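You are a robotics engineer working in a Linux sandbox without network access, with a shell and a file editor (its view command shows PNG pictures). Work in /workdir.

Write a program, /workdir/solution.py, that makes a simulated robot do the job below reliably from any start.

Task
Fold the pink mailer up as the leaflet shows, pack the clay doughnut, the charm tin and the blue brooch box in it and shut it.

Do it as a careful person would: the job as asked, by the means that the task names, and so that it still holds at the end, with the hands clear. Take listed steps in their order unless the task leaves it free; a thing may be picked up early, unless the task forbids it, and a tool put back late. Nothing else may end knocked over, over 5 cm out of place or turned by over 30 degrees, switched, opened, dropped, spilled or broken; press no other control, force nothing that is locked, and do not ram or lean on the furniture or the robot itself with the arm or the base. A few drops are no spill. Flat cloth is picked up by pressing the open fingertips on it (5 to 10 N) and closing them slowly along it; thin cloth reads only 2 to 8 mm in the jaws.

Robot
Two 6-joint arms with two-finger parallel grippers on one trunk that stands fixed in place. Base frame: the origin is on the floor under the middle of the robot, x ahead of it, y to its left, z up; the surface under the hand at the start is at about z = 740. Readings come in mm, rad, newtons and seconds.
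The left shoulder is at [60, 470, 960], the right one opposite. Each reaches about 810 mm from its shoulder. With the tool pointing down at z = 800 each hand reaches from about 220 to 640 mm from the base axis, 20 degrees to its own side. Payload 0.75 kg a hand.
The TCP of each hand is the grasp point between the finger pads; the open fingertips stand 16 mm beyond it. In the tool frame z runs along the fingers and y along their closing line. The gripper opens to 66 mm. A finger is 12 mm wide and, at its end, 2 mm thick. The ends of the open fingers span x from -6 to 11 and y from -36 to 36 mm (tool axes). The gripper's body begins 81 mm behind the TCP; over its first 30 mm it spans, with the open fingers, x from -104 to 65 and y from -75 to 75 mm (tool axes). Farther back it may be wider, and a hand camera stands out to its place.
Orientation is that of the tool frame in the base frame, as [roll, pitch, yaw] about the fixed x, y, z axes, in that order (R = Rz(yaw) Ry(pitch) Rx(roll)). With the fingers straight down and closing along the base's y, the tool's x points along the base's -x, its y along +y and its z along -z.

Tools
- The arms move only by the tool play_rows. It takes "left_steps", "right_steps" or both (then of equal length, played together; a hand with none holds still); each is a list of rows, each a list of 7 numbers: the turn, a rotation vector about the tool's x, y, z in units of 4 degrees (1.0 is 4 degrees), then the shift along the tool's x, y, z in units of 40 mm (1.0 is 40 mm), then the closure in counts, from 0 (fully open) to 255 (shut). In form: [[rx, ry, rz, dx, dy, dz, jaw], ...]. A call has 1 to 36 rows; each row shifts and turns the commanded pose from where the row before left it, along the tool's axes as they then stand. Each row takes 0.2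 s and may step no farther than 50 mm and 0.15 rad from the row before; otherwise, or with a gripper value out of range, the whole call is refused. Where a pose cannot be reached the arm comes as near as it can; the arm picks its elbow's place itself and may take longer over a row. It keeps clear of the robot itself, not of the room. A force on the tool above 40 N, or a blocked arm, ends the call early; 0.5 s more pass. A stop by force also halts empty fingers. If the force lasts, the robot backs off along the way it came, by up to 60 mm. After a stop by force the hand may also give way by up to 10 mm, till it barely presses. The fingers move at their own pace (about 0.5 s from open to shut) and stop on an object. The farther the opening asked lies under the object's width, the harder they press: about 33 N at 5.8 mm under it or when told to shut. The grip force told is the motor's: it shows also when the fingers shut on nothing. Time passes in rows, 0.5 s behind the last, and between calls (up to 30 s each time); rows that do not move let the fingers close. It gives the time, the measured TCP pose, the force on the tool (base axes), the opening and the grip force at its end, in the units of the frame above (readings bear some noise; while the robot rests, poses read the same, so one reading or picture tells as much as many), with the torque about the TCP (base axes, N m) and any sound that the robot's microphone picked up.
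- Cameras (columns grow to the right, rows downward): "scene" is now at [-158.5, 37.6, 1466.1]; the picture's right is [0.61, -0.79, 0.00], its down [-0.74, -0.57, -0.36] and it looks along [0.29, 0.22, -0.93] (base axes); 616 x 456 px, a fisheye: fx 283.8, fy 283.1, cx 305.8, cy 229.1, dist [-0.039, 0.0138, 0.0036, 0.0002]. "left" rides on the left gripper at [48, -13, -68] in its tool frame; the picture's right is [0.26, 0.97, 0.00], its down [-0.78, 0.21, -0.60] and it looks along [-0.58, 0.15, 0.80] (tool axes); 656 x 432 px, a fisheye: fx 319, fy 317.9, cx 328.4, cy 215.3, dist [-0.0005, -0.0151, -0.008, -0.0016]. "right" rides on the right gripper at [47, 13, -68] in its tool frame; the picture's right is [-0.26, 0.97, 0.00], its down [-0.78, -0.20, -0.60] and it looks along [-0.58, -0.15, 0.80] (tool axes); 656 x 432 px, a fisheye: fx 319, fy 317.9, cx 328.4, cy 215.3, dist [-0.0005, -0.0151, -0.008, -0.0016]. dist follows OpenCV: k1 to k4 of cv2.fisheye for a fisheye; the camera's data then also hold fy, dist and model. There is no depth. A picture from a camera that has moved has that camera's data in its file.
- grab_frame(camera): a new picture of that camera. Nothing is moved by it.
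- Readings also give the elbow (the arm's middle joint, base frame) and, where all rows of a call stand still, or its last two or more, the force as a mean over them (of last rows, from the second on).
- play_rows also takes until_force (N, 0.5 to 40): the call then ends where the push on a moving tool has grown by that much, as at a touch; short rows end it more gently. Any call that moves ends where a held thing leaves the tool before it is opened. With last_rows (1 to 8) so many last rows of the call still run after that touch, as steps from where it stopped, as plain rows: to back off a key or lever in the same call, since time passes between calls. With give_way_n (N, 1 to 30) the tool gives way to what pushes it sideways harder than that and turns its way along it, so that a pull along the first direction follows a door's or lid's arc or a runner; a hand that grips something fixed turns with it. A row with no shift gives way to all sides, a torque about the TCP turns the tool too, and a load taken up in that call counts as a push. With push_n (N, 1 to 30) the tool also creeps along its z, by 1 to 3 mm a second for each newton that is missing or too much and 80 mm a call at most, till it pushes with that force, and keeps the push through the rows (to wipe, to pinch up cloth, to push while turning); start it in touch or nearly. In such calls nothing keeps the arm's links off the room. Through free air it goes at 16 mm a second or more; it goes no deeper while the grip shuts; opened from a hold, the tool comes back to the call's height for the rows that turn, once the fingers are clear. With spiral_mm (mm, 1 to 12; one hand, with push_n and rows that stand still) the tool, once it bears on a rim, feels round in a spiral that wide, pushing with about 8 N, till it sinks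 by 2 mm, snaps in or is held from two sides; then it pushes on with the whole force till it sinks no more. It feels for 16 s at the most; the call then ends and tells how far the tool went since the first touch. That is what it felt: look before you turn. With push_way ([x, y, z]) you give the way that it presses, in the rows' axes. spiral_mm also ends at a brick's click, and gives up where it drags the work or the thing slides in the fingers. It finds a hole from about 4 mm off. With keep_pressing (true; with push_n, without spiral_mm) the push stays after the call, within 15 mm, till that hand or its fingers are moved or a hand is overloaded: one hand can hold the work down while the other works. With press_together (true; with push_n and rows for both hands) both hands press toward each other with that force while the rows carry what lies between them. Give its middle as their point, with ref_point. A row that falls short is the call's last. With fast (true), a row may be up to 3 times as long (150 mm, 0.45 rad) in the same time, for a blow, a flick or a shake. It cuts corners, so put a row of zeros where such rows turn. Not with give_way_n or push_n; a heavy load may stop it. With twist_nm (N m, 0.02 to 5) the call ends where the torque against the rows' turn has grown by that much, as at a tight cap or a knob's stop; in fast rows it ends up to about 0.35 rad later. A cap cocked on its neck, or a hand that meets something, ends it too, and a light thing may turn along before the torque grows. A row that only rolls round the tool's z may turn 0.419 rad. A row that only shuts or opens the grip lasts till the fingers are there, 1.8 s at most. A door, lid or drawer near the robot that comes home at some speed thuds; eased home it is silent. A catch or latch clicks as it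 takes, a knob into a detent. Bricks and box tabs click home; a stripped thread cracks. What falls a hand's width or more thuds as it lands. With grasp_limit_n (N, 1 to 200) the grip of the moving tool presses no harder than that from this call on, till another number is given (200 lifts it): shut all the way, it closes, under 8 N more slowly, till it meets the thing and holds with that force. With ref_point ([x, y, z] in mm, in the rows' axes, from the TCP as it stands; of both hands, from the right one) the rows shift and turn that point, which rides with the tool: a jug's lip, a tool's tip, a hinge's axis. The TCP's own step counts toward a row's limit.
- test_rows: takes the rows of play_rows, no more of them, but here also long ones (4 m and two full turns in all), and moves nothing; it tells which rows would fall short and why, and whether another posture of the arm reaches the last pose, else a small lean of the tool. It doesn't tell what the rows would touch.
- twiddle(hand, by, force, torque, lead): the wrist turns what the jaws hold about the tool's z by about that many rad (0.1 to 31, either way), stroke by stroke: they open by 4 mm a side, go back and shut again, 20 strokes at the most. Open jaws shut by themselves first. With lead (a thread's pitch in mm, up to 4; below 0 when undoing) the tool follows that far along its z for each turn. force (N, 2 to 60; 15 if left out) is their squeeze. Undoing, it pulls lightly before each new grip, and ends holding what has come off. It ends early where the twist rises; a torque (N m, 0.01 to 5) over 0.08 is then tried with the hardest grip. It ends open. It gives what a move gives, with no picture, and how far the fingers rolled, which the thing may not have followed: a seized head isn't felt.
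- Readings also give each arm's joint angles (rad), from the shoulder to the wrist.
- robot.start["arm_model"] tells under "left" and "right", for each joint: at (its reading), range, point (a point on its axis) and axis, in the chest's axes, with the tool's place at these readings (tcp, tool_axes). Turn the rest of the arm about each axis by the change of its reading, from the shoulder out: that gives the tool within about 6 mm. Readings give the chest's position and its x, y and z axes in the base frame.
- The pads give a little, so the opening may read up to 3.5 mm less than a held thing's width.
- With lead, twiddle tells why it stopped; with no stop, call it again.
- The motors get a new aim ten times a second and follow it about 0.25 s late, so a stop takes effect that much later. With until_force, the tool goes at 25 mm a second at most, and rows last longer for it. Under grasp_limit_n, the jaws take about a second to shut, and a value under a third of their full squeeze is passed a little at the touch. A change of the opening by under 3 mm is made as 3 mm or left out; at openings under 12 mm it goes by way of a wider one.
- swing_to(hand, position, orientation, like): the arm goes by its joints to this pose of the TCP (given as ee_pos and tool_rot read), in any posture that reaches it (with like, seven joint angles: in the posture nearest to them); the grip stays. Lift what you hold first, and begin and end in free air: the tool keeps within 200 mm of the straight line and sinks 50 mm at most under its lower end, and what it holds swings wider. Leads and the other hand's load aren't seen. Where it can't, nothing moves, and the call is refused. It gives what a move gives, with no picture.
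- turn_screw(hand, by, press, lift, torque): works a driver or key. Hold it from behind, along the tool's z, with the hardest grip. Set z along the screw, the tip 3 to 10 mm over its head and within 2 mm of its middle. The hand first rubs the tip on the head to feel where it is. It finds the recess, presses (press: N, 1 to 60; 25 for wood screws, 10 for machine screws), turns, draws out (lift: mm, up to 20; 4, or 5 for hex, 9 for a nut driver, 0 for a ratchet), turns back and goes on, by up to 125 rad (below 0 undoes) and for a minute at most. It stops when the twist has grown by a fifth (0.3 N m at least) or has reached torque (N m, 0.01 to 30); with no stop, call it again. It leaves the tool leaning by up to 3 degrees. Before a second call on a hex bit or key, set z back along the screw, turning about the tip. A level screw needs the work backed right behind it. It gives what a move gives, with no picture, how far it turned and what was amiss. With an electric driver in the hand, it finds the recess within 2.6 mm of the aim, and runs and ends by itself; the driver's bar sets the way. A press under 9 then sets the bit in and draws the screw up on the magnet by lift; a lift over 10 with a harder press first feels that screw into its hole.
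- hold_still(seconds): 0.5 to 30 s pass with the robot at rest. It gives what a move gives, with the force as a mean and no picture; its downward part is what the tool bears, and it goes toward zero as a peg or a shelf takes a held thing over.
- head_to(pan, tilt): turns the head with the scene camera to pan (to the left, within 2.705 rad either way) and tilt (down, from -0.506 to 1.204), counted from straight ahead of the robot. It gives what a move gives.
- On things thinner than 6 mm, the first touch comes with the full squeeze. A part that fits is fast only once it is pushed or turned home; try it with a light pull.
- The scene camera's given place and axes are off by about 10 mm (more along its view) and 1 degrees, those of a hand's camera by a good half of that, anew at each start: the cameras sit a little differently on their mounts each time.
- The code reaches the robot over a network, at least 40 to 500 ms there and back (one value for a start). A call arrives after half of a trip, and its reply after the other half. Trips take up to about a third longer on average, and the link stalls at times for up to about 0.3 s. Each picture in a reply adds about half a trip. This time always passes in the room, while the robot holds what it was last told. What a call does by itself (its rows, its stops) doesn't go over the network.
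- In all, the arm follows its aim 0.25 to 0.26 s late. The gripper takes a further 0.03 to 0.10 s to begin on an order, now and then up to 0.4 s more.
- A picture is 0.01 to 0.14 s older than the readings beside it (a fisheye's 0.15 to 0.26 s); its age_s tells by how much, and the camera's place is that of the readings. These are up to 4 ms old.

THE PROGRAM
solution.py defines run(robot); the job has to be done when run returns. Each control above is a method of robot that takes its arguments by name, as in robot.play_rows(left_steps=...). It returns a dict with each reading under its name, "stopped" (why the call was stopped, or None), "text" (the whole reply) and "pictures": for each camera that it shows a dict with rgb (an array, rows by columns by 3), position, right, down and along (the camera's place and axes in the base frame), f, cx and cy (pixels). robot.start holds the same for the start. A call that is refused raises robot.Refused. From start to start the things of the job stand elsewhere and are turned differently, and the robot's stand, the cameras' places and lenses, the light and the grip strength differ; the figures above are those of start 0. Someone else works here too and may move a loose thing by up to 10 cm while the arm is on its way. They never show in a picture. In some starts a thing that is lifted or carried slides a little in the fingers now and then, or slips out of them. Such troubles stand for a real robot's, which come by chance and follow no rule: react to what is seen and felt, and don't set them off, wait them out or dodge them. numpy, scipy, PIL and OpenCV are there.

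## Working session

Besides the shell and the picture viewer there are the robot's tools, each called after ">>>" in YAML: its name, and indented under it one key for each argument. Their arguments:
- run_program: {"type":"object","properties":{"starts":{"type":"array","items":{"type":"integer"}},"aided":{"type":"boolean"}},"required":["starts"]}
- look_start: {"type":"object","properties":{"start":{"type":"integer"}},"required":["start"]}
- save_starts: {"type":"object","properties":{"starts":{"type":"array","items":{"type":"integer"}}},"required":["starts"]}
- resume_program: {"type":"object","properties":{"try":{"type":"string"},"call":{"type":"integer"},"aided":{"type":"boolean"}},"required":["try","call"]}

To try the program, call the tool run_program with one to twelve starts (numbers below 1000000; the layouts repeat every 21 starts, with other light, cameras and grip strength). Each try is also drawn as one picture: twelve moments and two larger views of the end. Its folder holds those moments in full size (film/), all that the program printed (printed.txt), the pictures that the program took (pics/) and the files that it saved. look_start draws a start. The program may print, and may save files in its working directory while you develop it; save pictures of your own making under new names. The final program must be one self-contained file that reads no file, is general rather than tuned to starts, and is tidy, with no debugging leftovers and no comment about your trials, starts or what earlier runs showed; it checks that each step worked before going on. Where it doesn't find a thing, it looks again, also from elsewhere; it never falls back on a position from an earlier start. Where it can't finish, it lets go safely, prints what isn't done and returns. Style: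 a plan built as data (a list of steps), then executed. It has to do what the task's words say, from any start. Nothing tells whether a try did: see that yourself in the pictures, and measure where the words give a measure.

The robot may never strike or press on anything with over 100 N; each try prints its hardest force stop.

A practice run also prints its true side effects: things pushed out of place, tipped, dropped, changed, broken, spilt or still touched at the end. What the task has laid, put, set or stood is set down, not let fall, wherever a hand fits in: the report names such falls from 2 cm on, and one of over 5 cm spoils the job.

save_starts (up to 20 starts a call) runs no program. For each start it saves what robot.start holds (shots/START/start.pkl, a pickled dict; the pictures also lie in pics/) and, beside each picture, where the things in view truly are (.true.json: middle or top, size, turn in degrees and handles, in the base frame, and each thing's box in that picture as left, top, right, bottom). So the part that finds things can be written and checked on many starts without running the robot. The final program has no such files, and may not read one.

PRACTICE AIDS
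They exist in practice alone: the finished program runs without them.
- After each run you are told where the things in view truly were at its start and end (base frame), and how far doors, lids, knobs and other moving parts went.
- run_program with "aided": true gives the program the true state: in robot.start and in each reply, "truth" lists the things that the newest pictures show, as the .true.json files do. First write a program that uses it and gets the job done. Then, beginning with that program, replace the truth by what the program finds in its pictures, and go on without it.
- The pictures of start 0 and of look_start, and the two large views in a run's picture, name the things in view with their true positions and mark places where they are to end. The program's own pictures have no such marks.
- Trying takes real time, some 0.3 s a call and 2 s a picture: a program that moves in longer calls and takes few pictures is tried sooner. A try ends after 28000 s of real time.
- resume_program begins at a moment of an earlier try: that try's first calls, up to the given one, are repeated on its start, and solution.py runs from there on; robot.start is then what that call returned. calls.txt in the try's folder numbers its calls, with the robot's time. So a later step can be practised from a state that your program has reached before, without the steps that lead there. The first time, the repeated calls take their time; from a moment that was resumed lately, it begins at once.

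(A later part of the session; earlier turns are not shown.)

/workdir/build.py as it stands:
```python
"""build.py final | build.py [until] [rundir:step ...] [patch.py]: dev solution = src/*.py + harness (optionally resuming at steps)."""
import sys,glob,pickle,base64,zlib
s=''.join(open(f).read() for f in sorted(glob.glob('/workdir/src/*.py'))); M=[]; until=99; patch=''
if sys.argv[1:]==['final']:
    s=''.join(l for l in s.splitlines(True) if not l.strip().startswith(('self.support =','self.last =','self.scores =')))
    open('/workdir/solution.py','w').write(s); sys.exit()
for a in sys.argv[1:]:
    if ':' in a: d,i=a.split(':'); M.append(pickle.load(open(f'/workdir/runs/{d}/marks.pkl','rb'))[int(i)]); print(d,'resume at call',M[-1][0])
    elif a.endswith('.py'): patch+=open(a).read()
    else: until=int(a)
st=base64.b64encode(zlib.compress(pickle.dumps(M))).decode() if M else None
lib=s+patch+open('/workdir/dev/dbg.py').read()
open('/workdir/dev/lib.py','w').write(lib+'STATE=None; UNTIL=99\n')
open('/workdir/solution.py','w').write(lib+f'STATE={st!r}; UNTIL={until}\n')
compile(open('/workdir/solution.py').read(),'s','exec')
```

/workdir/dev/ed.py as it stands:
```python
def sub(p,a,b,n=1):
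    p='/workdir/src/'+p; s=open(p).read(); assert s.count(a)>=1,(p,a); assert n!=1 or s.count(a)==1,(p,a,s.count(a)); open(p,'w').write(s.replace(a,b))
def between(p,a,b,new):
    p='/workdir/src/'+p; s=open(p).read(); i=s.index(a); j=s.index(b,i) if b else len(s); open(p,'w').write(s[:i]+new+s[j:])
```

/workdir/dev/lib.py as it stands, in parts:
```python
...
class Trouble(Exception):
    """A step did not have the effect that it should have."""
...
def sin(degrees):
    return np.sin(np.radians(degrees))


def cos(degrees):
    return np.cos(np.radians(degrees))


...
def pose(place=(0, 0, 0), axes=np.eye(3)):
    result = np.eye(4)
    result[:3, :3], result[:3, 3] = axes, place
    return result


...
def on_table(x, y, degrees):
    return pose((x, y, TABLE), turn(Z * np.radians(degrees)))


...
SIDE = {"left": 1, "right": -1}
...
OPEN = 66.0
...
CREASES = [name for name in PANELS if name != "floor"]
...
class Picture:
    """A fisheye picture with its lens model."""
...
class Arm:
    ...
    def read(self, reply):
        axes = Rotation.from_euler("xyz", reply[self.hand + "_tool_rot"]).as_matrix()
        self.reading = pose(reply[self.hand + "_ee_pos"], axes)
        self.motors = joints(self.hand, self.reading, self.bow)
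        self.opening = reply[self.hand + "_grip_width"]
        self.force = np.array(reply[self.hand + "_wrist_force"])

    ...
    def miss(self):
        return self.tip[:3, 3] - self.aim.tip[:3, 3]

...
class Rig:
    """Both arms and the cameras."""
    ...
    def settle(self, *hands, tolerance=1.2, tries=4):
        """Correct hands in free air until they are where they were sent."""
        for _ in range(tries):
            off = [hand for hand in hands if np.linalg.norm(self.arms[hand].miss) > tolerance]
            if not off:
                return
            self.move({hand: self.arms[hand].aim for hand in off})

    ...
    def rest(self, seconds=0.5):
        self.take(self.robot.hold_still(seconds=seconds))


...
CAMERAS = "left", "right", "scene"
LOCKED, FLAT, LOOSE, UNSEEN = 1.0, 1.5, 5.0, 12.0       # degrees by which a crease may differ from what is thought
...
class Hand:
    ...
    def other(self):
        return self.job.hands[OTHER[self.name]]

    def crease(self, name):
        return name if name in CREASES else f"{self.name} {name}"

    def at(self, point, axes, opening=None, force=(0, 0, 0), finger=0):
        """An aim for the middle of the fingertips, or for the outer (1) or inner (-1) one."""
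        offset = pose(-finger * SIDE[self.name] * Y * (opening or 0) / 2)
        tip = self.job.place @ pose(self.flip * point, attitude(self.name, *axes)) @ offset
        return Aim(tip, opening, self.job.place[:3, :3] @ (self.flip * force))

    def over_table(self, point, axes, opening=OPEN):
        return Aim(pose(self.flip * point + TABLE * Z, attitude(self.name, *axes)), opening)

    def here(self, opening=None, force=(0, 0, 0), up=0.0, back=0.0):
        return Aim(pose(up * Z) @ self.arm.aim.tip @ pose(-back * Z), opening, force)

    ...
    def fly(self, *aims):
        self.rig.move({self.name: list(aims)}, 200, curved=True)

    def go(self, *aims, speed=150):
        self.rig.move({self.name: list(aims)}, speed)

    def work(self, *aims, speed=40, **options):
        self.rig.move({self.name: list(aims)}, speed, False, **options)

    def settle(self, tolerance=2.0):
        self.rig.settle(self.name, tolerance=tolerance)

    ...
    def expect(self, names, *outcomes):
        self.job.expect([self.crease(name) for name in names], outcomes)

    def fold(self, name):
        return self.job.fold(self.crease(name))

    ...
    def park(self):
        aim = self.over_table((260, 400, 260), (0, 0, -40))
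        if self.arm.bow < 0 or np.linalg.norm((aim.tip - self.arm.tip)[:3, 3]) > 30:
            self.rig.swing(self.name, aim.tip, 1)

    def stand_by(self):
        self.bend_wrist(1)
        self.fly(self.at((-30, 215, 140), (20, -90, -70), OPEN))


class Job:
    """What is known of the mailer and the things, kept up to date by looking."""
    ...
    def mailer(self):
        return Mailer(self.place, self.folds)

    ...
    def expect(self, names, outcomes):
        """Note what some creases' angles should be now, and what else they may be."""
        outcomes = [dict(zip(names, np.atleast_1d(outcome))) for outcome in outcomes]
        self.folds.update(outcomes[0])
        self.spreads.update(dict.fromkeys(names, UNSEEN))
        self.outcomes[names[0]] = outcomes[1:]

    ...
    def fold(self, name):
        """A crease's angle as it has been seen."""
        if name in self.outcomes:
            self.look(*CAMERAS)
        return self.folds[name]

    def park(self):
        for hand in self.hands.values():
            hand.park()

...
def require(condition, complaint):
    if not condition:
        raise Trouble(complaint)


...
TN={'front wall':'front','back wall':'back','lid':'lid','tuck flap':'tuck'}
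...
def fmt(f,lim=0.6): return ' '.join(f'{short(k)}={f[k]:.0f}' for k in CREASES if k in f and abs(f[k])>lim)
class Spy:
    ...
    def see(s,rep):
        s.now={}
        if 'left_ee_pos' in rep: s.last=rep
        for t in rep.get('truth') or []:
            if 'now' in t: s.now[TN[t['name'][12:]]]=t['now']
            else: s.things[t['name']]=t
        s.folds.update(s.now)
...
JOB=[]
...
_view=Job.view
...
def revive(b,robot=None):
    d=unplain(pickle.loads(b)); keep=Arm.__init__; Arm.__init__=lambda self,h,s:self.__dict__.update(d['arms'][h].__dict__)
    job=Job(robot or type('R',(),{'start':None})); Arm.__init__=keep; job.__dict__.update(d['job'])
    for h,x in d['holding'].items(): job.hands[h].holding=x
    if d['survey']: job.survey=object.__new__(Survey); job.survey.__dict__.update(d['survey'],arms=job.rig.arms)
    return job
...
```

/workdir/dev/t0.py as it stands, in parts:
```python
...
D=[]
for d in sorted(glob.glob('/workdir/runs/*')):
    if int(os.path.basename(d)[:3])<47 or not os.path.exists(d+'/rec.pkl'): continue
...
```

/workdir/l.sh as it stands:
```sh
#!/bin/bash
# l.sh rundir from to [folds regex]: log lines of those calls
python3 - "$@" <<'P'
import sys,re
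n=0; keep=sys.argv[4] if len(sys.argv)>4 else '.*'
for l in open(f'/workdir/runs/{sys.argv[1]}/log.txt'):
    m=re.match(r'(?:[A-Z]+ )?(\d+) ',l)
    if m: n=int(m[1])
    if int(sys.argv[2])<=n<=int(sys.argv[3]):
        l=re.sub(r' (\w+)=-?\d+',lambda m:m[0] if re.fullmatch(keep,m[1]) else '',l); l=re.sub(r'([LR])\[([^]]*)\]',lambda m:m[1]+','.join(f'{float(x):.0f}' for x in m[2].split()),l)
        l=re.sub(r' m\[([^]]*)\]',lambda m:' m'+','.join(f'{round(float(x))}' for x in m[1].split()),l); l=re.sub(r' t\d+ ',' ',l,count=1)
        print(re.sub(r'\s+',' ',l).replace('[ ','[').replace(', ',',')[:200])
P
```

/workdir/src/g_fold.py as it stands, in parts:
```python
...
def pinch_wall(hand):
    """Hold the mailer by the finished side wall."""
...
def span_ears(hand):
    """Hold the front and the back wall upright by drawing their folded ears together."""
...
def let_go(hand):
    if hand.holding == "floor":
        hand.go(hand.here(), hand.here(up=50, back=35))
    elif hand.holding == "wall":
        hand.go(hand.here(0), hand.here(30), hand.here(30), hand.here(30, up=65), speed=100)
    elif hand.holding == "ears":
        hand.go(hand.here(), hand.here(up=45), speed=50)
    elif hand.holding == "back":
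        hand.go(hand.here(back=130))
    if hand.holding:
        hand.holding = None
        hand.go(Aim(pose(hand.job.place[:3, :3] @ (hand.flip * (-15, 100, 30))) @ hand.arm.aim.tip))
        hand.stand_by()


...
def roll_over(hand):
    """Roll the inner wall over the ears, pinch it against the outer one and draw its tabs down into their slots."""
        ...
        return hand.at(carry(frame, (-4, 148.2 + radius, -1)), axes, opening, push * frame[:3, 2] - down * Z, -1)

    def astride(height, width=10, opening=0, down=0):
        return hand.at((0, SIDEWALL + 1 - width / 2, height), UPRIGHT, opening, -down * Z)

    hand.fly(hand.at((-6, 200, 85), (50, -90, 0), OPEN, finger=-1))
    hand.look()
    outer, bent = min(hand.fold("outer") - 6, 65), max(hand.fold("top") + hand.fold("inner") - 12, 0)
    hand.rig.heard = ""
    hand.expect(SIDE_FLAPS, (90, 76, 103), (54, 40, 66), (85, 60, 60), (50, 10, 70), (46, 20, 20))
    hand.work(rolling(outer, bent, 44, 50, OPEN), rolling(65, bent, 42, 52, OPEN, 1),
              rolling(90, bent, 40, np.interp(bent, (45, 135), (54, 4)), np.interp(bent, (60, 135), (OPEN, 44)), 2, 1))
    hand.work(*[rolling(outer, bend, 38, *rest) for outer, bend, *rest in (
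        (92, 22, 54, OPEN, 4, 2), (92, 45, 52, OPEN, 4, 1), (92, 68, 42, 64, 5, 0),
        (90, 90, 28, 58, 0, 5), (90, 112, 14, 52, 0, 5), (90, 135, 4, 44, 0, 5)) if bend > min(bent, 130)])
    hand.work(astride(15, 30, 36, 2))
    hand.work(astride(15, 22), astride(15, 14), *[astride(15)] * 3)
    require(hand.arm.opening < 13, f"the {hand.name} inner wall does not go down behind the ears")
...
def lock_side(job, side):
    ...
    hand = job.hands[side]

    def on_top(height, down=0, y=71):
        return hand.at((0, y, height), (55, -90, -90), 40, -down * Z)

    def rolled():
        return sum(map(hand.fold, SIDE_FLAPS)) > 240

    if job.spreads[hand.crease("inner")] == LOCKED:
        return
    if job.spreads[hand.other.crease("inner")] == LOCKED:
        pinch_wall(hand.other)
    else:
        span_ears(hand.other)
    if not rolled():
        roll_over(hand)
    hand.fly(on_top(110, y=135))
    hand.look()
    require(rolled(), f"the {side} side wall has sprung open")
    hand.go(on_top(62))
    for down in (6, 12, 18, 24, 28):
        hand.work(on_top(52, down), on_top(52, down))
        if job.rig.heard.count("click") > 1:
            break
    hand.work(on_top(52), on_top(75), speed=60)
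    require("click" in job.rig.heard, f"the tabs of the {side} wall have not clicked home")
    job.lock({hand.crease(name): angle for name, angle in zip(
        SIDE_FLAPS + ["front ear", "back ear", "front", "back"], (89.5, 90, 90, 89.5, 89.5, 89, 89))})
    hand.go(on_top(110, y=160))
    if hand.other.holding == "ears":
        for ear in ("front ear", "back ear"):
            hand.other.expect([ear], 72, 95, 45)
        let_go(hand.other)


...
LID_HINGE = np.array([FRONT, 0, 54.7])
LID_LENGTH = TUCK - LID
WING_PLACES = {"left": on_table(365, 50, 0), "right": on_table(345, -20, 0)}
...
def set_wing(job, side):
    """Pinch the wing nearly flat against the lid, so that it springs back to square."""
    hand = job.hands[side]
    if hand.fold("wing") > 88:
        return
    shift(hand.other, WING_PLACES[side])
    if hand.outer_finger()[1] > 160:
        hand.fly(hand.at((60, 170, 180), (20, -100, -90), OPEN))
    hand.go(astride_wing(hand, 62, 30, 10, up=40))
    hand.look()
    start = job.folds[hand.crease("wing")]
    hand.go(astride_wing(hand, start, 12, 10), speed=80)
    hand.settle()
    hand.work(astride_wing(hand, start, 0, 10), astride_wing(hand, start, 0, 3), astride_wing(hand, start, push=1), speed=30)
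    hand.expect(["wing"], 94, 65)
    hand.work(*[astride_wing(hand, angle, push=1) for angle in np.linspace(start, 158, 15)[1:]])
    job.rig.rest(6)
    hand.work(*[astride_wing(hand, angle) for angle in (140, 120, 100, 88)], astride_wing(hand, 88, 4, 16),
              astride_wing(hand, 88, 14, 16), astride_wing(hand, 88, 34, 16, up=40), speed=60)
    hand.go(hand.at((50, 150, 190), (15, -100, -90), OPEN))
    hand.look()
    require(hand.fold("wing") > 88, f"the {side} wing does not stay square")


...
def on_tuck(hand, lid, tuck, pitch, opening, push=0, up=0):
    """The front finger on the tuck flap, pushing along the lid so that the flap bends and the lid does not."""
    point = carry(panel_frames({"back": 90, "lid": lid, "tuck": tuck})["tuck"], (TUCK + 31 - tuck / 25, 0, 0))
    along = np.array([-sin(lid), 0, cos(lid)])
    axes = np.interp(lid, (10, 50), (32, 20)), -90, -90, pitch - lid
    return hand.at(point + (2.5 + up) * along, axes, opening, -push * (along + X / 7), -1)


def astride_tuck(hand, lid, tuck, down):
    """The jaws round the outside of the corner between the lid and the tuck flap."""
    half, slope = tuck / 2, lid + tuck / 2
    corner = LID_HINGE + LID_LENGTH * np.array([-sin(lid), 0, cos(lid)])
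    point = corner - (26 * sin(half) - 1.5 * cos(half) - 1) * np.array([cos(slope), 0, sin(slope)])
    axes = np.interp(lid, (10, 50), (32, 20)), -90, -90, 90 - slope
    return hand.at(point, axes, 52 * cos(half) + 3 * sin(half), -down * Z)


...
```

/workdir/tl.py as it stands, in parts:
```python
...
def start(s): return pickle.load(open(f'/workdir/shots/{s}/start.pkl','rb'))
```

```bash
cd /workdir && cat > dev/look.py <<'E'
"""look.py rundir:call ... : replay a look, printing every Fit tried"""
import sys; exec(open('/workdir/dev/lib.py').read())
def load(d,n):
    R={r[0]:r for r in pickle.load(open(f'/workdir/runs/{d}/rec.pkl','rb'))}; job=revive(pickle.load(open(f'/workdir/runs/{d}/looks.pkl','rb'))[n]); V={}
    k=n
    while k in R and R[k][1]=='grab_frame' and R[k][2]['camera'] not in V:
        c=R[k][2]['camera']; p=R[k][3]['pictures'][c]; job.rig.picture=lambda c,p=p:Picture({**p,'rgb':cv2.imdecode(p['rgb'],1)}); V[c]=_view(job,c); k+=1
    f={}
    for j in sorted(R):
        if j<k: f.update({TN[t['name'][12:]]:t['now'] for t in R[j][3].get('truth') or [] if 'now' in t})
    return job,V,f
if __name__=='__main__':
  for a in sys.argv[1:]:
    d,n=a.split(':'); job,V,f=load(d,int(n)); F0=Fit
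    def Fit(v,g,s):
        x=F0(v,g,s); print(f'  {x.score:.0f}',x.support[1],'from',fmt({c:g.folds[c]-f[c] for c in f},5),'-> err',fmt({c:x.mailer.folds[c]-f[c] for c in f},2.5)); return x
    print(a,list(V),fmt({c:s for c,s in job.spreads.items() if s>1})); _fit(job,V.values(),job.place); Fit=F0
E
python3 dev/look.py 050_start31:639 050_start31:612 050_start32:690 049_start41:567 048_start0:541 050_start31:567 050_start30:576
```

```text
050_start31:639 ['left', 'right', 'scene'] lid=12 tuck=12 Lw=5 Rw=5
  293 1364 from  -> err lid=-6 tuck=-9 Lt=-4 Li=3 Rw=-3
  339 1468 from lid=-16 tuck=12 -> err lid=-6 tuck=12 Lt=-4 Li=3 Rw=-3
  303 1340 from lid=-36 tuck=-28 -> err lid=-6 tuck=-10 Lt=-4 Li=3 Rw=-3
050_start31:612 ['left', 'right', 'scene'] lid=12 tuck=12 Lw=5 Rw=5
  266 1354 from lid=9 tuck=-7 -> err lid=9 tuck=-7 Lt=-4 Li=3 Rw=-3
  349 1397 from lid=-7 -> err tuck=4 Lt=-4 Li=3 Rw=-3
  334 1279 from lid=-27 tuck=-36 -> err tuck=-20 Lt=-4 Li=3 Rw=-3
050_start32:690 ['left', 'right', 'scene'] lid=12 tuck=12 Lw=5 Rw=5
  405 1430 from  -> err lid=-3 Lt=-4 Li=3 Ri=3
  370 1542 from lid=-16 tuck=12 -> err lid=-6 tuck=-6 Lt=-4 Li=3 Ri=3
  338 1448 from lid=-36 tuck=-28 -> err lid=-6 tuck=-6 Lt=-4 Li=3 Ri=3
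049_start41:567 ['left', 'right', 'scene'] lid=12 tuck=12 Lw=5 Rw=5
  370 1254 from  -> err Lt=-3 Li=3 Ri=3
  355 1263 from lid=-36 tuck=-23 -> err lid=-7 tuck=-8 Lt=-3 Li=3 Ri=3
  206 1681 from lid=-66 tuck=-28 -> err lid=-54 tuck=-31 Lt=-3 Li=3 Ri=3
  -125 1487 from lid=-89 tuck=-33 -> err lid=-91 tuck=-31 Lt=-3 Li=3 Ri=3
  387 1352 from lid=-16 tuck=-28 -> err lid=-7 tuck=-8 Lt=-3 Li=3 Ri=3
048_start0:541 ['left', 'right', 'scene'] lid=12 tuck=12 Lw=5 Rw=5
  386 1350 from Lt=-14 Li=10 Rt=-11 Ri=10 -> err Lt=-14 Li=10 Rt=-11 Ri=10
  364 1339 from lid=-36 tuck=-23 Lt=-14 Li=10 Rt=-11 Ri=10 -> err lid=-6 tuck=-7 Lt=-15 Li=10 Rt=-11 Ri=10
  200 1726 from lid=-66 tuck=-28 Lt=-14 Li=10 Rt=-11 Ri=10 -> err lid=-55 tuck=-30 Lt=-15 Li=10 Rt=-11 Ri=10
  -63 1516 from lid=-90 tuck=-33 Lt=-14 Li=10 Rt=-11 Ri=10 -> err lid=-121 tuck=-30 Lt=-15 Li=10 Rt=-12 Ri=10
  364 1339 from lid=-16 tuck=-28 Lt=-14 Li=10 Rt=-11 Ri=10 -> err lid=-6 tuck=-7 Lt=-15 Li=10 Rt=-11 Ri=10
050_start31:567 ['left', 'scene'] lid=12 tuck=12 Lw=5 Rw=5
  167 816 from lid=5 tuck=-10 -> err tuck=-4 Lt=-4 Li=3 Rw=-3
  184 794 from tuck=-67 -> err tuck=-68 Lt=-4 Li=3 Rw=-3
050_start30:576 ['left', 'scene'] lid=12 tuck=12 Lw=5 Rw=5
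  235 829 from lid=7 tuck=-11 -> err Lt=-4 Li=3 Ri=3
  218 787 from tuck=-68 -> err tuck=-69 Lt=-4 Li=3 Ri=3
```

```bash
cd /workdir; for s in 30 31 32 33 35 36 37; do grep -h " span_ears:12 R" runs/050_start$s/log.txt | head -8| sed -E 's/.* m\[[^]]* ([-0-9.]+) *\] F\[[^]]* ([-0-9]+)\].*/\1,\2/' | tr '\n' ' '; grep -h " span_ears:12 R" runs/050_start$s/log.txt | sed -n 4p | grep -o "front=[0-9]* back=[0-9]*"; echo; done | grep .; python3 - <<'E'
import pickle
for d,a,b in (('050_start31',564,574),('050_start30',571,580),('049_start41',543,556)):
    print(d,[(n,round(r['left_grip_width'],1),r['left_finger_force']) for n,_,k,r in pickle.load(open(f'/workdir/runs/{d}/rec.pkl','rb')) if a<=n<=b and 'left_finger_force' in r])
E
```

```text
-1.9,9 0.1,16 0.6,21 -0.7,22 front=91 back=88
-0.8,11 1.1,18 1.5,23 0.5,24 front=89 back=87
-0.7,11 1.6,18 2.,22 0.9,25 front=89 back=86
-0.1,10 1.9,18 2.2,23 1.3,27 -1.1,10 0.3,19 1.4,22 2.5,26 front=89 back=86
-0.6,10 1.2,18 2.,20 0.8,26 front=88 back=85
-0.7,9 1.,18 1.7,23 0.3,24 front=90 back=86
-0.8,11 1.1,18 1.1,22 0.2,27 -1.8,8 -0.8,15 0.7,22 1.6,27 front=89 back=87
050_start31 [(564, 56.4, 0.1), (565, 53.8, 1.3), (566, 30.7, 3.0), (569, 28.1, 4.0), (570, 27.7, 2.4), (571, 27.7, 2.7), (572, 27.4, 0.8), (573, 66.0, 0.0)]
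050_start30 [(571, 55.5, 0.1), (572, 53.6, 1.1), (573, 33.0, 1.3), (574, 33.0, 1.0), (575, 32.9, 0.7), (578, 27.6, 1.0), (579, 66.0, 0.6)]
049_start41 [(543, 56.4, 0.8), (544, 54.0, 2.9), (545, 44.6, 1.5), (546, 37.0, 2.2), (547, 32.7, 2.5), (548, 32.4, 1.1), (549, 32.7, 2.0), (550, 32.7, 1.9), (551, 32.9, 3.0), (552, 32.9, 2.5), (553, 33.2, 3.5), (554, 32.9, 2.8), (555, 32.4, 1.1), (556, 32.1, 0.4)]
```

```bash
cd /workdir && cp -r src /tmp/src_050 && python3 - <<'E'
import sys; sys.path.insert(0,'dev')
from ed import *
between('g_fold.py','def astride_tuck(',None,'''def astride_tuck(hand, lid, tuck, down=0, spare=0, back=0):
    """The jaws round the outside of the corner between the lid and the tuck flap."""
    half, slope = tuck / 2, lid + tuck / 2
    corner = LID_HINGE + LID_LENGTH * np.array([-sin(lid), 0, cos(lid)])
    point = corner - (26 * sin(half) - 1.5 * cos(half) - 1 - back) * np.array([cos(slope), 0, sin(slope)])
    axes = np.interp(lid, (10, 50), (32, 20)), -90, -90, 90 - slope
    return hand.at(point, axes, 54 * cos(half) + 5.5 * sin(half) + spare, -down * Z)


def pinch_tuck(job):
    """Pinch the tuck flap past square; gives by how much the jaws then stand wider than reckoned."""
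    hand, lid, tuck = job.hands["left"], job.folds["lid"], job.folds["tuck"]
    hand.go(on_tuck(hand, lid, tuck, -15, 56, up=40) if lid < 15 else astride_tuck(hand, lid, tuck, 0, 8, 55))
    job.look("left", "right")
    lid, tuck = job.folds["lid"] + job.folds["back"] - 90, job.folds["tuck"]
    require(tuck > 35, "the tuck flap has been bent open")
    bowed = min(lid + 7, 60)
    if lid < 15:
        hand.go(on_tuck(hand, lid, tuck, 22, 56, up=12))
        hand.settle(1.5)
        hand.work(on_tuck(hand, lid, tuck, 24, 56, 1), on_tuck(hand, lid + 4, tuck + 8, 28, 56, 3),
                  on_tuck(hand, lid + 6, 80, 34, 56, 6), on_tuck(hand, lid + 6, 95, 39, 54, 7),
                  on_tuck(hand, lid + 6, 95, 40, 46, 7), speed=30)
    else:
        hand.go(astride_tuck(hand, lid, tuck, 0, 6, 14), speed=80)
        hand.settle(1.5)
        hand.work(astride_tuck(hand, lid, tuck, 0, 4),
                  *[astride_tuck(hand, bowed, angle, 2) for angle in np.linspace(tuck, 95, 4)], speed=30)
    for spare in (3.5, 0, -3.5, -7):
        hand.work(*[astride_tuck(hand, bowed, 110, 4 * cos(lid), spare)] * 2, speed=30)
        hand.expect(["lid", "tuck"], (bowed, 108), (lid, tuck))
        job.look("left", "right")
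        require(job.fold("tuck") > 85, "the fingers have slipped off the tuck flap")
        if job.fold("tuck") > 108:
            return spare
    raise Trouble("the tuck flap does not bend past square")


def tuck_in(job):
    """Carry the pinched tuck flap down behind the front wall, easing the mailer away from the robot on the way."""
    hand, spare = job.hands["left"], pinch_tuck(job)
    angles = np.arange(74, min(job.folds["lid"], 60) + 3, -6)[::-1]
    step, arc = X * max(WING_PLACES["left"][0, 3] - job.place[0, 3], 0) / len(angles), []
    for angle in angles:
        job.place = pose(step) @ job.place
        arc.append(astride_tuck(hand, angle, 110, np.interp(angle, (10, 55), (5, 3)), spare))
    hand.expect(["lid", "tuck"], (75, 100), (75, 68), (45, 70), (15, 70))
    hand.work(*arc)


def shut_lid(job):
    hand = job.hands["left"]

    def on_lid(lid, opening=OPEN, pitch=10, down=0, up=2):
        point = LID_HINGE + 83 * np.array([-sin(lid), 0, cos(lid)]) + up * np.array([cos(lid), 0, sin(lid)])
        return hand.at(point, (20, -90, -90, pitch), opening, -down * Z, 1)

    def tucked():
        return job.fold("lid") > 66 and job.fold("lid") + job.fold("tuck") > 160

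    hand.other.stand_by()
    hand.fly(hand.at((0, 150, 240), (25, -90, -90, -15), 56))
    if tucked():
        hand.go(on_lid(job.folds["lid"], up=20))
    else:
        tuck_in(job)
        pinched = hand.arm.aim.opening
        hand.work(*[on_lid(75, min(pinched + 3.5 * n, OPEN), 7 * n - 39, 3) for n in range(1, 8)], speed=30)
        job.look(*CAMERAS)
        require(tucked(), "the tuck flap has not gone in behind the front wall")
    hand.expect(["lid", "tuck"], (91, 89), (55, 60))
    for lid, down in ((82, 5), (87, 7), (90, 8), (91, 11)):
        hand.work(on_lid(lid, hand.arm.aim.opening, down=down), speed=30)
        require(hand.arm.miss[2] < 6, "something keeps the lid from going down")
    job.rig.rest(8)
    hand.work(hand.here(up=80), speed=60)
    hand.stand_by()
    job.rig.rest(3)
    job.look(*CAMERAS)
    require(job.fold("lid") > 82 and tucked(), "the lid does not stay shut")

''')
sub('g_fold.py','''    elif hand.holding == "back":
        hand.go(hand.here(back=130))
''','')
sub('g_fold.py','''    axes = np.interp(lid, (10, 50), (32, 20)), -90, -90, pitch - lid
    return hand.at(point + (2.5 + up) * along, axes, opening''','''    return hand.at(point + (2.5 + up) * along, (32, -90, -90, pitch - lid), opening''')
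sub('g_fold.py','''    hand.rig.heard = ""
''','')
between('g_fold.py','    def rolled():','    hand.work(on_top(52), on_top(75)','''    if job.spreads[hand.crease("inner")] == LOCKED:
        return
    if "click" not in job.rig.heard:
        if job.spreads[hand.other.crease("inner")] == LOCKED:
            pinch_wall(hand.other)
        else:
            span_ears(hand.other)
        roll_over(hand)
    hand.fly(on_top(110, y=135))
    hand.look()
    if hand.fold("outer") < 78:
        job.rig.heard = ""
        raise Trouble(f"the {side} side wall has sprung open")
    hand.go(on_top(62))
    for down in (6, 11, 15):
        hand.work(on_top(52, down), on_top(52, down))
        if job.rig.heard.count("click") > 1:
            break
''')
sub('g_fold.py','''have not clicked home")
''','''have not clicked home")
    job.rig.heard = ""
''')
sub('g_fold.py','''    if hand.fold("wing") > 88:''','''    if hand.fold("wing") > 85:''')
sub('g_fold.py','''require(hand.fold("wing") > 88''','''require(hand.fold("wing") > 85''')
E
cat > dev/d2.py <<'E'
import sys; sys.argv+=['-p']; sys.path[:0]=['/workdir/dev','/workdir']
import dry,lib; from dry import *; from tl import start,truth
Rig.move=move; Rig.swing=swing; Rig.settle=Rig.rest=Rig.picture=lambda *a,**k:None; lib.require=lambda *a:None; dry.STEP=[26]
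def look(s,*a,**k):
    s.outcomes.clear()
    if s.folds['tuck']==108: s.folds['tuck']=110
Job.look=look
def new(pl):
    job=Job(type('R',(),{'start':start(13),'n':0,'state':lambda:''})); JOB[:]=[job]; dry.job=job; job.place=pl; job.park(); return job
for x,y,a,lid,tuck in ((358,50,0,0,58),(336,69,4,43,75),(314,83,-19,53,75),(328,52,0,16,75),(400,50,0,16,75)):
    job=new(on_table(x,y,a))
    for h in job.hands.values(): h.fly(h.over_table((330,job.place[1,3]*SIDE[h.name]+210,190),(15,-90,-70)))
    job.folds=dict.fromkeys(CREASES,90.); job.folds.update(lid=lid,tuck=tuck); print('case',x,y,a,lid); shut_lid(job)
E
python3 build.py >/dev/null; python3 dev/d2.py; python3 dev/dry.py 374 -6 -2 20 26; grep -h "set_wing:2[01]" runs/050_start31/log.txt | cut -c1-200; ./l.sh 050_start31 452 460 'lid|Lw'
```

```text
case 358 50 0 0
case 336 69 4 43
case 314 83 -19 53
26 tuck_in:9 llee=-2
26 shut_lid:17 llee=-7
case 328 52 0 16
case 400 50 0 16
26 pinch_tuck:3 llee=-5
26 pinch_tuck:15 llee=4
24 pack:16 rlee=8
24 pack:20 rlee=8
25 pack:16 llee=8
25 pack:20 llee=8
LOOK 432 set_wing:20 r 389/465~1.6 err [-2.  -1.1 -0. ] Lt=-5
LOOK 462 set_wing:20 l 353/427~1.6 err [-1.6 -1.4  0. ] 
TROUBLE 462 set_wing:21 the left wing does not stay square | M[368, 48, 741]a0 front=90 back=90 lid=-1 Lw=90 Li=87 Rfe=90 Rw=94 Ro=90 Rt=93 Ri=88
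452 turn_wing:24 L74,89,161 m0,1,1 F[-11 6 0] w64.7 M[367,47,741]a0 Lw=65 
LOOK 453 turn_wing:25 l 333/377~1.3 err [-2.1 0.3 -0.8] 
== 21 crease the lid's left wing (call 453,t813) M[367,47,741]a0 Lw=65 
454 set_wing:8 L74,87,161 m0,0,1 F[-7 3 -1] w64.7 M[367,47,741]a0 Lw=65 
LOOK 455 set_wing:9 l 333/376~1.3 err [-1.2 -0.3 -0.2] 
456 set_wing:11 L57,78,120 m-1,0,0 F[10 -6 0] w64.7 M[367,47,741]a0 Lw=65 
457 set_wing:13 L46,70,120 m-1,-1,0 F[11 -5 -2] w54.5 M[367,47,741]a0 lid=1 Lw=67 
458 set_wing:15 L51,50,120 m0,-1,0 F[8 -5 1] w15.2 M[367,47,742]a0 Lw=158 
459 set_wing:16 M[368,48,742]a0 lid=1 Lw=158 
460 set_wing:17 L69,89,160 m-1,0,0 F[1 0 -4] w62.7 M[368,48,741]a0 lid=-1 Lw=90 Traceback (most recent call last):
  File "/workdir/dev/dry.py", line 61, in <module>
    PLAN[i][1](job,*PLAN[i][2:])
    ~~~~~~~~~~^^^^^^^^^^^^^^^^^^
  File "/workdir/dev/lib.py", line 1889, in shut_lid
    tuck_in(job)
    ~~~~~~~^^^^^
  File "/workdir/dev/lib.py", line 1864, in tuck_in
    hand, spare = job.hands["left"], pinch_tuck(job)
                                     ~~~~~~~~~~^^^^^
  File "/workdir/dev/lib.py", line 1859, in pinch_tuck
    raise Trouble("the tuck flap does not bend past square")
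lib.Trouble: the tuck flap does not bend past square
```

```bash
cd /workdir && python3 - <<'E'
import sys; sys.path.insert(0,'dev')
from ed import *
sub('g_fold.py','(bowed, 108), (lid, tuck)','(bowed, 110), (lid, tuck)')
E
cat > dev/slips.py <<'E'
"""slips.py [first run]: how far carried things moved in the jaws"""
import sys,glob,pickle,os,numpy as np
from scipy.spatial.transform import Rotation as Ro
for d in sorted(glob.glob('/workdir/runs/*')):
    if int(os.path.basename(d)[:3])<int(sys.argv[1]) or not os.path.exists(d+'/rec.pkl'): continue
    cur={}; out=[]
    for n,name,kw,rep in pickle.load(open(d+'/rec.pkl','rb')):
        if 'left_ee_pos' not in rep: continue
        for t in rep.get('truth') or []:
            if 'mailer' in t['name'] or 'centre' not in t: continue
            for h in ('left','right'):
                r=Ro.from_euler('xyz',rep[h+'_tool_rot']).inv().apply(np.subtract(t['centre'],rep[h+'_ee_pos'])); k=(h,t['name'])
                if np.linalg.norm(r)<35 and rep[h+'_finger_force']>2.5: cur.setdefault(k,[]).append((n,r))
                elif k in cur:
                    v=cur.pop(k); P=np.array([x[1] for x in v]); j=np.linalg.norm(np.diff(P,axis=0),axis=1) if len(P)>1 else np.zeros(1)
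                    out.append(f"{k[1][:2]}{j.max():.0f}"+(f"@{v[j.argmax()+1][0]}" if j.max()>2.5 else ''))
    print(os.path.basename(d),*out)
E
python3 dev/slips.py 47; for s in 32 35 36; do ./l.sh 050_start$s 0 250 zzz | grep "LOOK.*slide\|drag:1[678]" | sed -E 's/ F\[[^]]*\] w[0-9.]+//g' | cut -c1-110 | grep -v LOOK | head -21; done | head -40
```

```text
047_start0 ch2 cl4@79
047_start13 cl0 cl0 cl1 ch1 cl0 cl0 cl3@515 ch0 ch0 ch0 ch0
047_start20 cl0 cl0 cl5@93 ch12@132 bl6@152 bl2 bl2 bl1 bl2
048_start0 cl3@463 ch4@487 bl15@502
049_start22 ch2 cl5@65 cl8@440 ch7@458 bl9@477
049_start23
049_start24 cl2 ch5@64 cl6@433
049_start25 cl2
049_start26 cl4@45 ch6@64
049_start27 cl2 ch3@67 cl6@505 ch6@527 bl21@552
049_start28 cl3@45
049_start41 cl7@51 ch9@68 bl7@90 cl20@464 ch19@500 bl10@529
050_start29
050_start30 ch3@44 cl7@64 cl13@506 ch17@528 bl5@551
050_start31 ch5@45 cl1 cl8@509 ch7@529 bl5@549
050_start32 ch3@65 cl3@84 bl1 cl9@555 ch7@574 bl9@596
050_start33 cl3@44 ch6@63
050_start35 cl2 ch9@63 cl9@468 ch9@486 bl3@507
050_start36 cl1 ch8@64 cl13@453 ch14@473 bl8@492
050_start37 ch1 cl5@64
123 drag:17 L15,119,3 m1,-1,-1 R13,-151,4 m0,-1,0 M[360,47,742]a30 
124 drag:18 L52,102,4 m0,-1,0 R-88,-130,4 m-1,-2,0 M[364,42,742]a14 
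135 drag:17 L14,118,3 m0,-2,-1 R15,-150,4 m2,0,0 M[364,42,742]a14 
136 drag:18 L19,117,4 m2,-1,0 R-53,-144,4 m-3,-2,0 M[359,41,742]a9 
147 drag:17 L15,118,4 m1,-2,0 R15,-149,4 m0,1,0 M[359,41,742]a9 
148 drag:18 L12,119,4 m-1,-1,0 R-35,-147,4 m-4,-1,0 M[351,42,742]a7 
159 drag:17 L15,118,3 m1,-2,-1 R16,-150,4 m2,1,0 M[351,42,742]a7 
160 drag:18 L17,116,4 m2,-1,0 R-20,-151,4 m-2,-1,0 M[346,41,742]a4 
171 drag:17 L16,118,4 m1,-1,0 R16,-150,4 m1,1,0 M[346,41,742]a4 
172 drag:18 L13,118,3 m0,-1,-1 R-8,-150,4 m-3,-1,0 M[342,41,742]a3 
248 drag:17 L18,120,3 m2,-1,-1 R17,-147,4 m2,2,0 M[341,40,742]a2 
249 drag:18 L58,67,4 m1,0,0 R42,-211,4 m7,-9,0 M[374,-7,742]a-1 
78 drag:17 L16,118,4 m0,-2,0 R14,-148,4 m0,2,0 M[292,147,742]a-12 
79 drag:18 L55,31,4 m0,0,0 R119,-238,4 m5,-6,0 M[327,61,742]a-2 
90 drag:17 L17,118,3 m2,-1,-1 R18,-149,4 m3,1,0 M[327,61,742]a-2 
91 drag:18 L21,104,4 m-1,-2,0 R38,-171,4 m5,-7,0 M[333,45,742]a-1 
155 drag:17 L18,118,4 m2,-3,0 R16,-147,4 m1,3,0 M[334,44,742]a-2 
156 drag:18 L62,71,4 m2,0,0 R60,-202,4 m1,-2,0 M[370,2,742]a-3 
167 drag:17 L16,117,4 m1,-3,0 R15,-148,4 m0,2,0 M[370,2,742]a-3 
168 drag:18 L20,110,4 m-1,-2,0 R24,-158,4 m-1,0,0 M[375,-6,742]a-2 
82 drag:17 L14,120,3 m-1,0,-1 R15,-149,4 m0,1,0 M[356,134,742]a4 
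83 drag:18 L-4,33,4 m1,-1,0 R-23,-239,3 m0,-4,-1 M[340,53,741]a1 
147 drag:17 L18,120,3 m1,-3,-1 R16,-146,4 m0,0,0 M[341,51,742]a0 
148 drag:18 L53,64,4 m1,0,0 R46,-213,3 m6,-8,-1 M[371,-1,742]a-1 
```

```bash
cd /workdir && python3 - <<'E'
import pickle,numpy as np
from scipy.spatial.transform import Rotation as Ro
np.set_printoptions(precision=0,suppress=True)
for d,a,b,nm,h in (('050_start30',524,535,'charm tin','right'),('049_start27',549,559,'blue brooch box','left')):
  for n,name,kw,rep in pickle.load(open(f'runs/{d}/rec.pkl','rb')):
    if a<=n<=b and 'left_ee_pos' in rep:
        t=[t for t in rep['truth'] if t['name']==nm]
        print(n,name,rep[h+'_grip_width'],rep[h+'_finger_force'],*[(Ro.from_euler('xyz',rep[h+'_tool_rot']).inv().apply(np.subtract(x['centre'],rep[h+'_ee_pos'])),x['centre'],x['tilt']) for x in t])
E
for s in 32 35 36 30; do ./l.sh 050_start$s 0 260 zzz | grep "drag:1[578] L" | sed -E 's/ w[0-9.]+//g; s/ M.*//' | head -3; done
```

```text
524 play_rows 44.9 0.2 (array([ 4., -2., 10.]), [424.0, -401.0, 750.0], 0)
525 play_rows 42.9 6.2 (array([ 4., -1., 10.]), [424.0, -400.0, 750.0], 0)
526 play_rows 42.9 6.3 (array([ 4., -1., 10.]), [424.0, -400.0, 750.0], 0)
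527 play_rows 42.9 6.8 (array([ 3., -0., 10.]), [429.0, -399.0, 803.0], 1)
528 play_rows 42.9 6.1 (array([-2., 15., 14.]), [323.0, -141.0, 825.0], 23)
531 play_rows 42.9 6.5 (array([-2., 14., 18.]), [345.0, 19.0, 785.0], 23)
532 play_rows 42.9 7.0 (array([-0.,  7., 13.]), [347.0, 19.0, 766.0], 0)
533 play_rows 42.9 6.7 (array([-0.,  7., 13.]), [347.0, 20.0, 754.0], 0)
534 play_rows 51.9 0.0 (array([-1.,  7., 13.]), [347.0, 20.0, 753.0], 0)
535 play_rows 51.9 0.0 (array([-42.,  13.,  78.]), [347.0, 20.0, 753.0], 0)
549 play_rows 35.4 5.6 (array([ 6., -0., 16.]), [554.0, 337.0, 750.0], 0)
550 play_rows 35.4 5.7 (array([ 6., -1., 15.]), [555.0, 337.0, 751.0], 0)
551 play_rows 35.4 5.5 (array([ 7., -0., 15.]), [553.0, 339.0, 797.0], 1)
552 play_rows 35.4 5.8 (array([-13.,   1.,  11.]), [341.0, 248.0, 818.0], 22)
553 play_rows 35.4 5.8 (array([-12.,  11.,  10.]), [306.0, 242.0, 819.0], 23)
556 play_rows 35.4 5.7 (array([-10.,  11.,   9.]), [339.0, 85.0, 782.0], 23)
557 play_rows 35.4 5.5 (array([-4., 12., 14.]), [341.0, 84.0, 760.0], 1)
558 play_rows 35.4 6.2 (array([-4., 12., 14.]), [342.0, 83.0, 753.0], 0)
559 play_rows 44.3 0.1 (array([-3., 13.,  9.]), [342.0, 83.0, 753.0], 0)
119 drag:15 L15,121,20 m0,1,2 F[-2 3 2] R13,-151,17 m-1,-2,-1 F[-7 -7 1]
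123 drag:17 L15,119,3 m1,-1,-1 F[0 2 10] R13,-151,4 m0,-1,0 F[-8 -8 12]
124 drag:18 L52,102,4 m0,-1,0 F[-8 6 11] R-88,-130,4 m-1,-2,0 F[7 6 0]
74 drag:15 L16,120,18 m1,-1,0 F[-5 2 3] R16,-150,19 m0,0,1 F[-3 -7 2]
78 drag:17 L16,118,4 m0,-2,0 F[1 -1 6] R14,-148,4 m0,2,0 F[-1 -3 10]
79 drag:18 L55,31,4 m0,0,0 F[-6 8 9] R119,-238,4 m5,-6,0 F[3 6 3]
78 drag:15 L14,121,19 m0,1,1 F[-4 2 3] R15,-149,19 m0,1,1 F[-7 -10 1]
82 drag:17 L14,120,3 m-1,0,-1 F[-3 2 11] R15,-149,4 m0,1,0 F[4 5 13]
83 drag:18 L-4,33,4 m1,-1,0 F[-2 7 7] R-23,-239,3 m0,-4,-1 F[6 7 2]
76 drag:15 L16,120,18 m1,0,0 F[-3 2 1] R15,-152,20 m-1,-2,1 F[-2 -8 2]
80 drag:17 L17,121,4 m0,0,0 F[-2 1 10] R16,-149,6 m0,1,1 F[-2 -8 12]
81 drag:18 L37,10,4 m1,1,0 F[-3 8 11] R192,-224,4 m8,-10,-1 F[2 3 -2]
```

```bash
cd /workdir && sed -n 1,22p src/a_geom.py && sed -n 100,152p src/a_geom.py
```

```text
import re

import cv2
import numpy as np
from scipy import ndimage
from scipy.optimize import least_squares
from scipy.spatial.transform import Rotation

# ---------------------------------------------------------------- geometry
# Lengths are in mm. A pose is a 4x4 matrix.

TABLE = 740.0
X, Y, Z = np.eye(3)


class Trouble(Exception):
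    """A step did not have the effect that it should have."""


def unit(v):
    v = np.asarray(v, float)
    return v / (np.linalg.norm(v, axis=-1, keepdims=True) + 1e-12)
    return chain(hand, q)[0]


def joints(hand, tcp, bow=1):
    """The joint angles for a pose, with the wrist bent forward (bow 1) or backward (bow -1)."""
    wrist = carry(tcp, -HAND * Z) - shoulder(hand)
    upper, bend = np.linalg.norm(ELBOW), np.arctan2(ELBOW[0], ELBOW[2])
    span = min(np.linalg.norm(wrist), upper + FOREARM - 1)
    waist = np.arctan2(wrist[1], wrist[0])
    lift = np.arccos((upper ** 2 + span ** 2 - FOREARM ** 2) / (2 * upper * span))
    lean = np.arctan2(np.hypot(*wrist[:2]), wrist[2]) - lift - bend
    elbow = np.arccos((span ** 2 - upper ** 2 - FOREARM ** 2) / (2 * upper * FOREARM)) + bend
    w = (turn(Z * waist) @ turn(Y * (lean + elbow))).T @ tcp[:3, :3]
    return np.array([waist, lean, elbow, np.arctan2(bow * w[1, 2], bow * w[0, 2]),
                     bow * np.arccos(np.clip(w[2, 2], -1, 1)), np.arctan2(bow * w[2, 1], -bow * w[2, 0])])


def hand_parts(opening):
    """The corners of the blocks that make up a hand, in the tool's frame."""
    def block(near, far):
        return np.array([(x, y, z) for xs, ys, z in (near, far) for x in xs for y in ys], float)

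    parts = [block((xs, (-half, half), zs[0]), (xs, (-half, half), zs[1])) for xs, half, zs in (
        ((-25, 25), 75, (-81, -105)), ((-108, -25), 25, (-100, -145)),
        ((38, 65), 22, (-62, -95)), ((-32, 32), 32, (-105, -HAND)))]
    tip, knuckle = ((-2.2, 7.8), (0, 1.8), 15.4), ((-21, 21), (5, 26), -38)
    for finger in block(tip, knuckle), block(((-21, 30), (5, 26), -38), ((-28, 28), (5, 27), -81)):
        parts += [(finger + Y * opening / 2) * (1, s, 1) for s in (1, -1)]
    return parts


def edge_points(block):
    return np.concatenate([np.linspace(block[a], block[a | bit], 6)
                           for a in range(8) for bit in (1, 2, 4) if not a & bit])


def hand_points(opening):
    return np.concatenate([edge_points(block) for block in hand_parts(opening)])


OPEN_HAND = hand_points(OPEN)


def leeway(hand, tip, bow=1):
    """How far, in mm, a pose of the fingertips is from the robot's deck and from the arm's limits."""
    tcp = tip @ pose(-TIP)
    q, points = joints(hand, tcp, bow), carry(tcp, OPEN_HAND)
    return min(np.maximum(points[:, 0] - DECK_EDGE, points[:, 2] - DECK_TOP).min(),
               600 - np.linalg.norm(carry(tcp, -HAND * Z) - shoulder(hand)),
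               300 * (1.2 - q[1]), 300 * (3.05 - q[2]), 80 * (3 - abs(q[3])), 80 * (3 - abs(q[5])),
               150 * (abs(q[4]) - 0.08), 150 * (2.15 - q[4]), 150 * (q[4] + 1.8))
```

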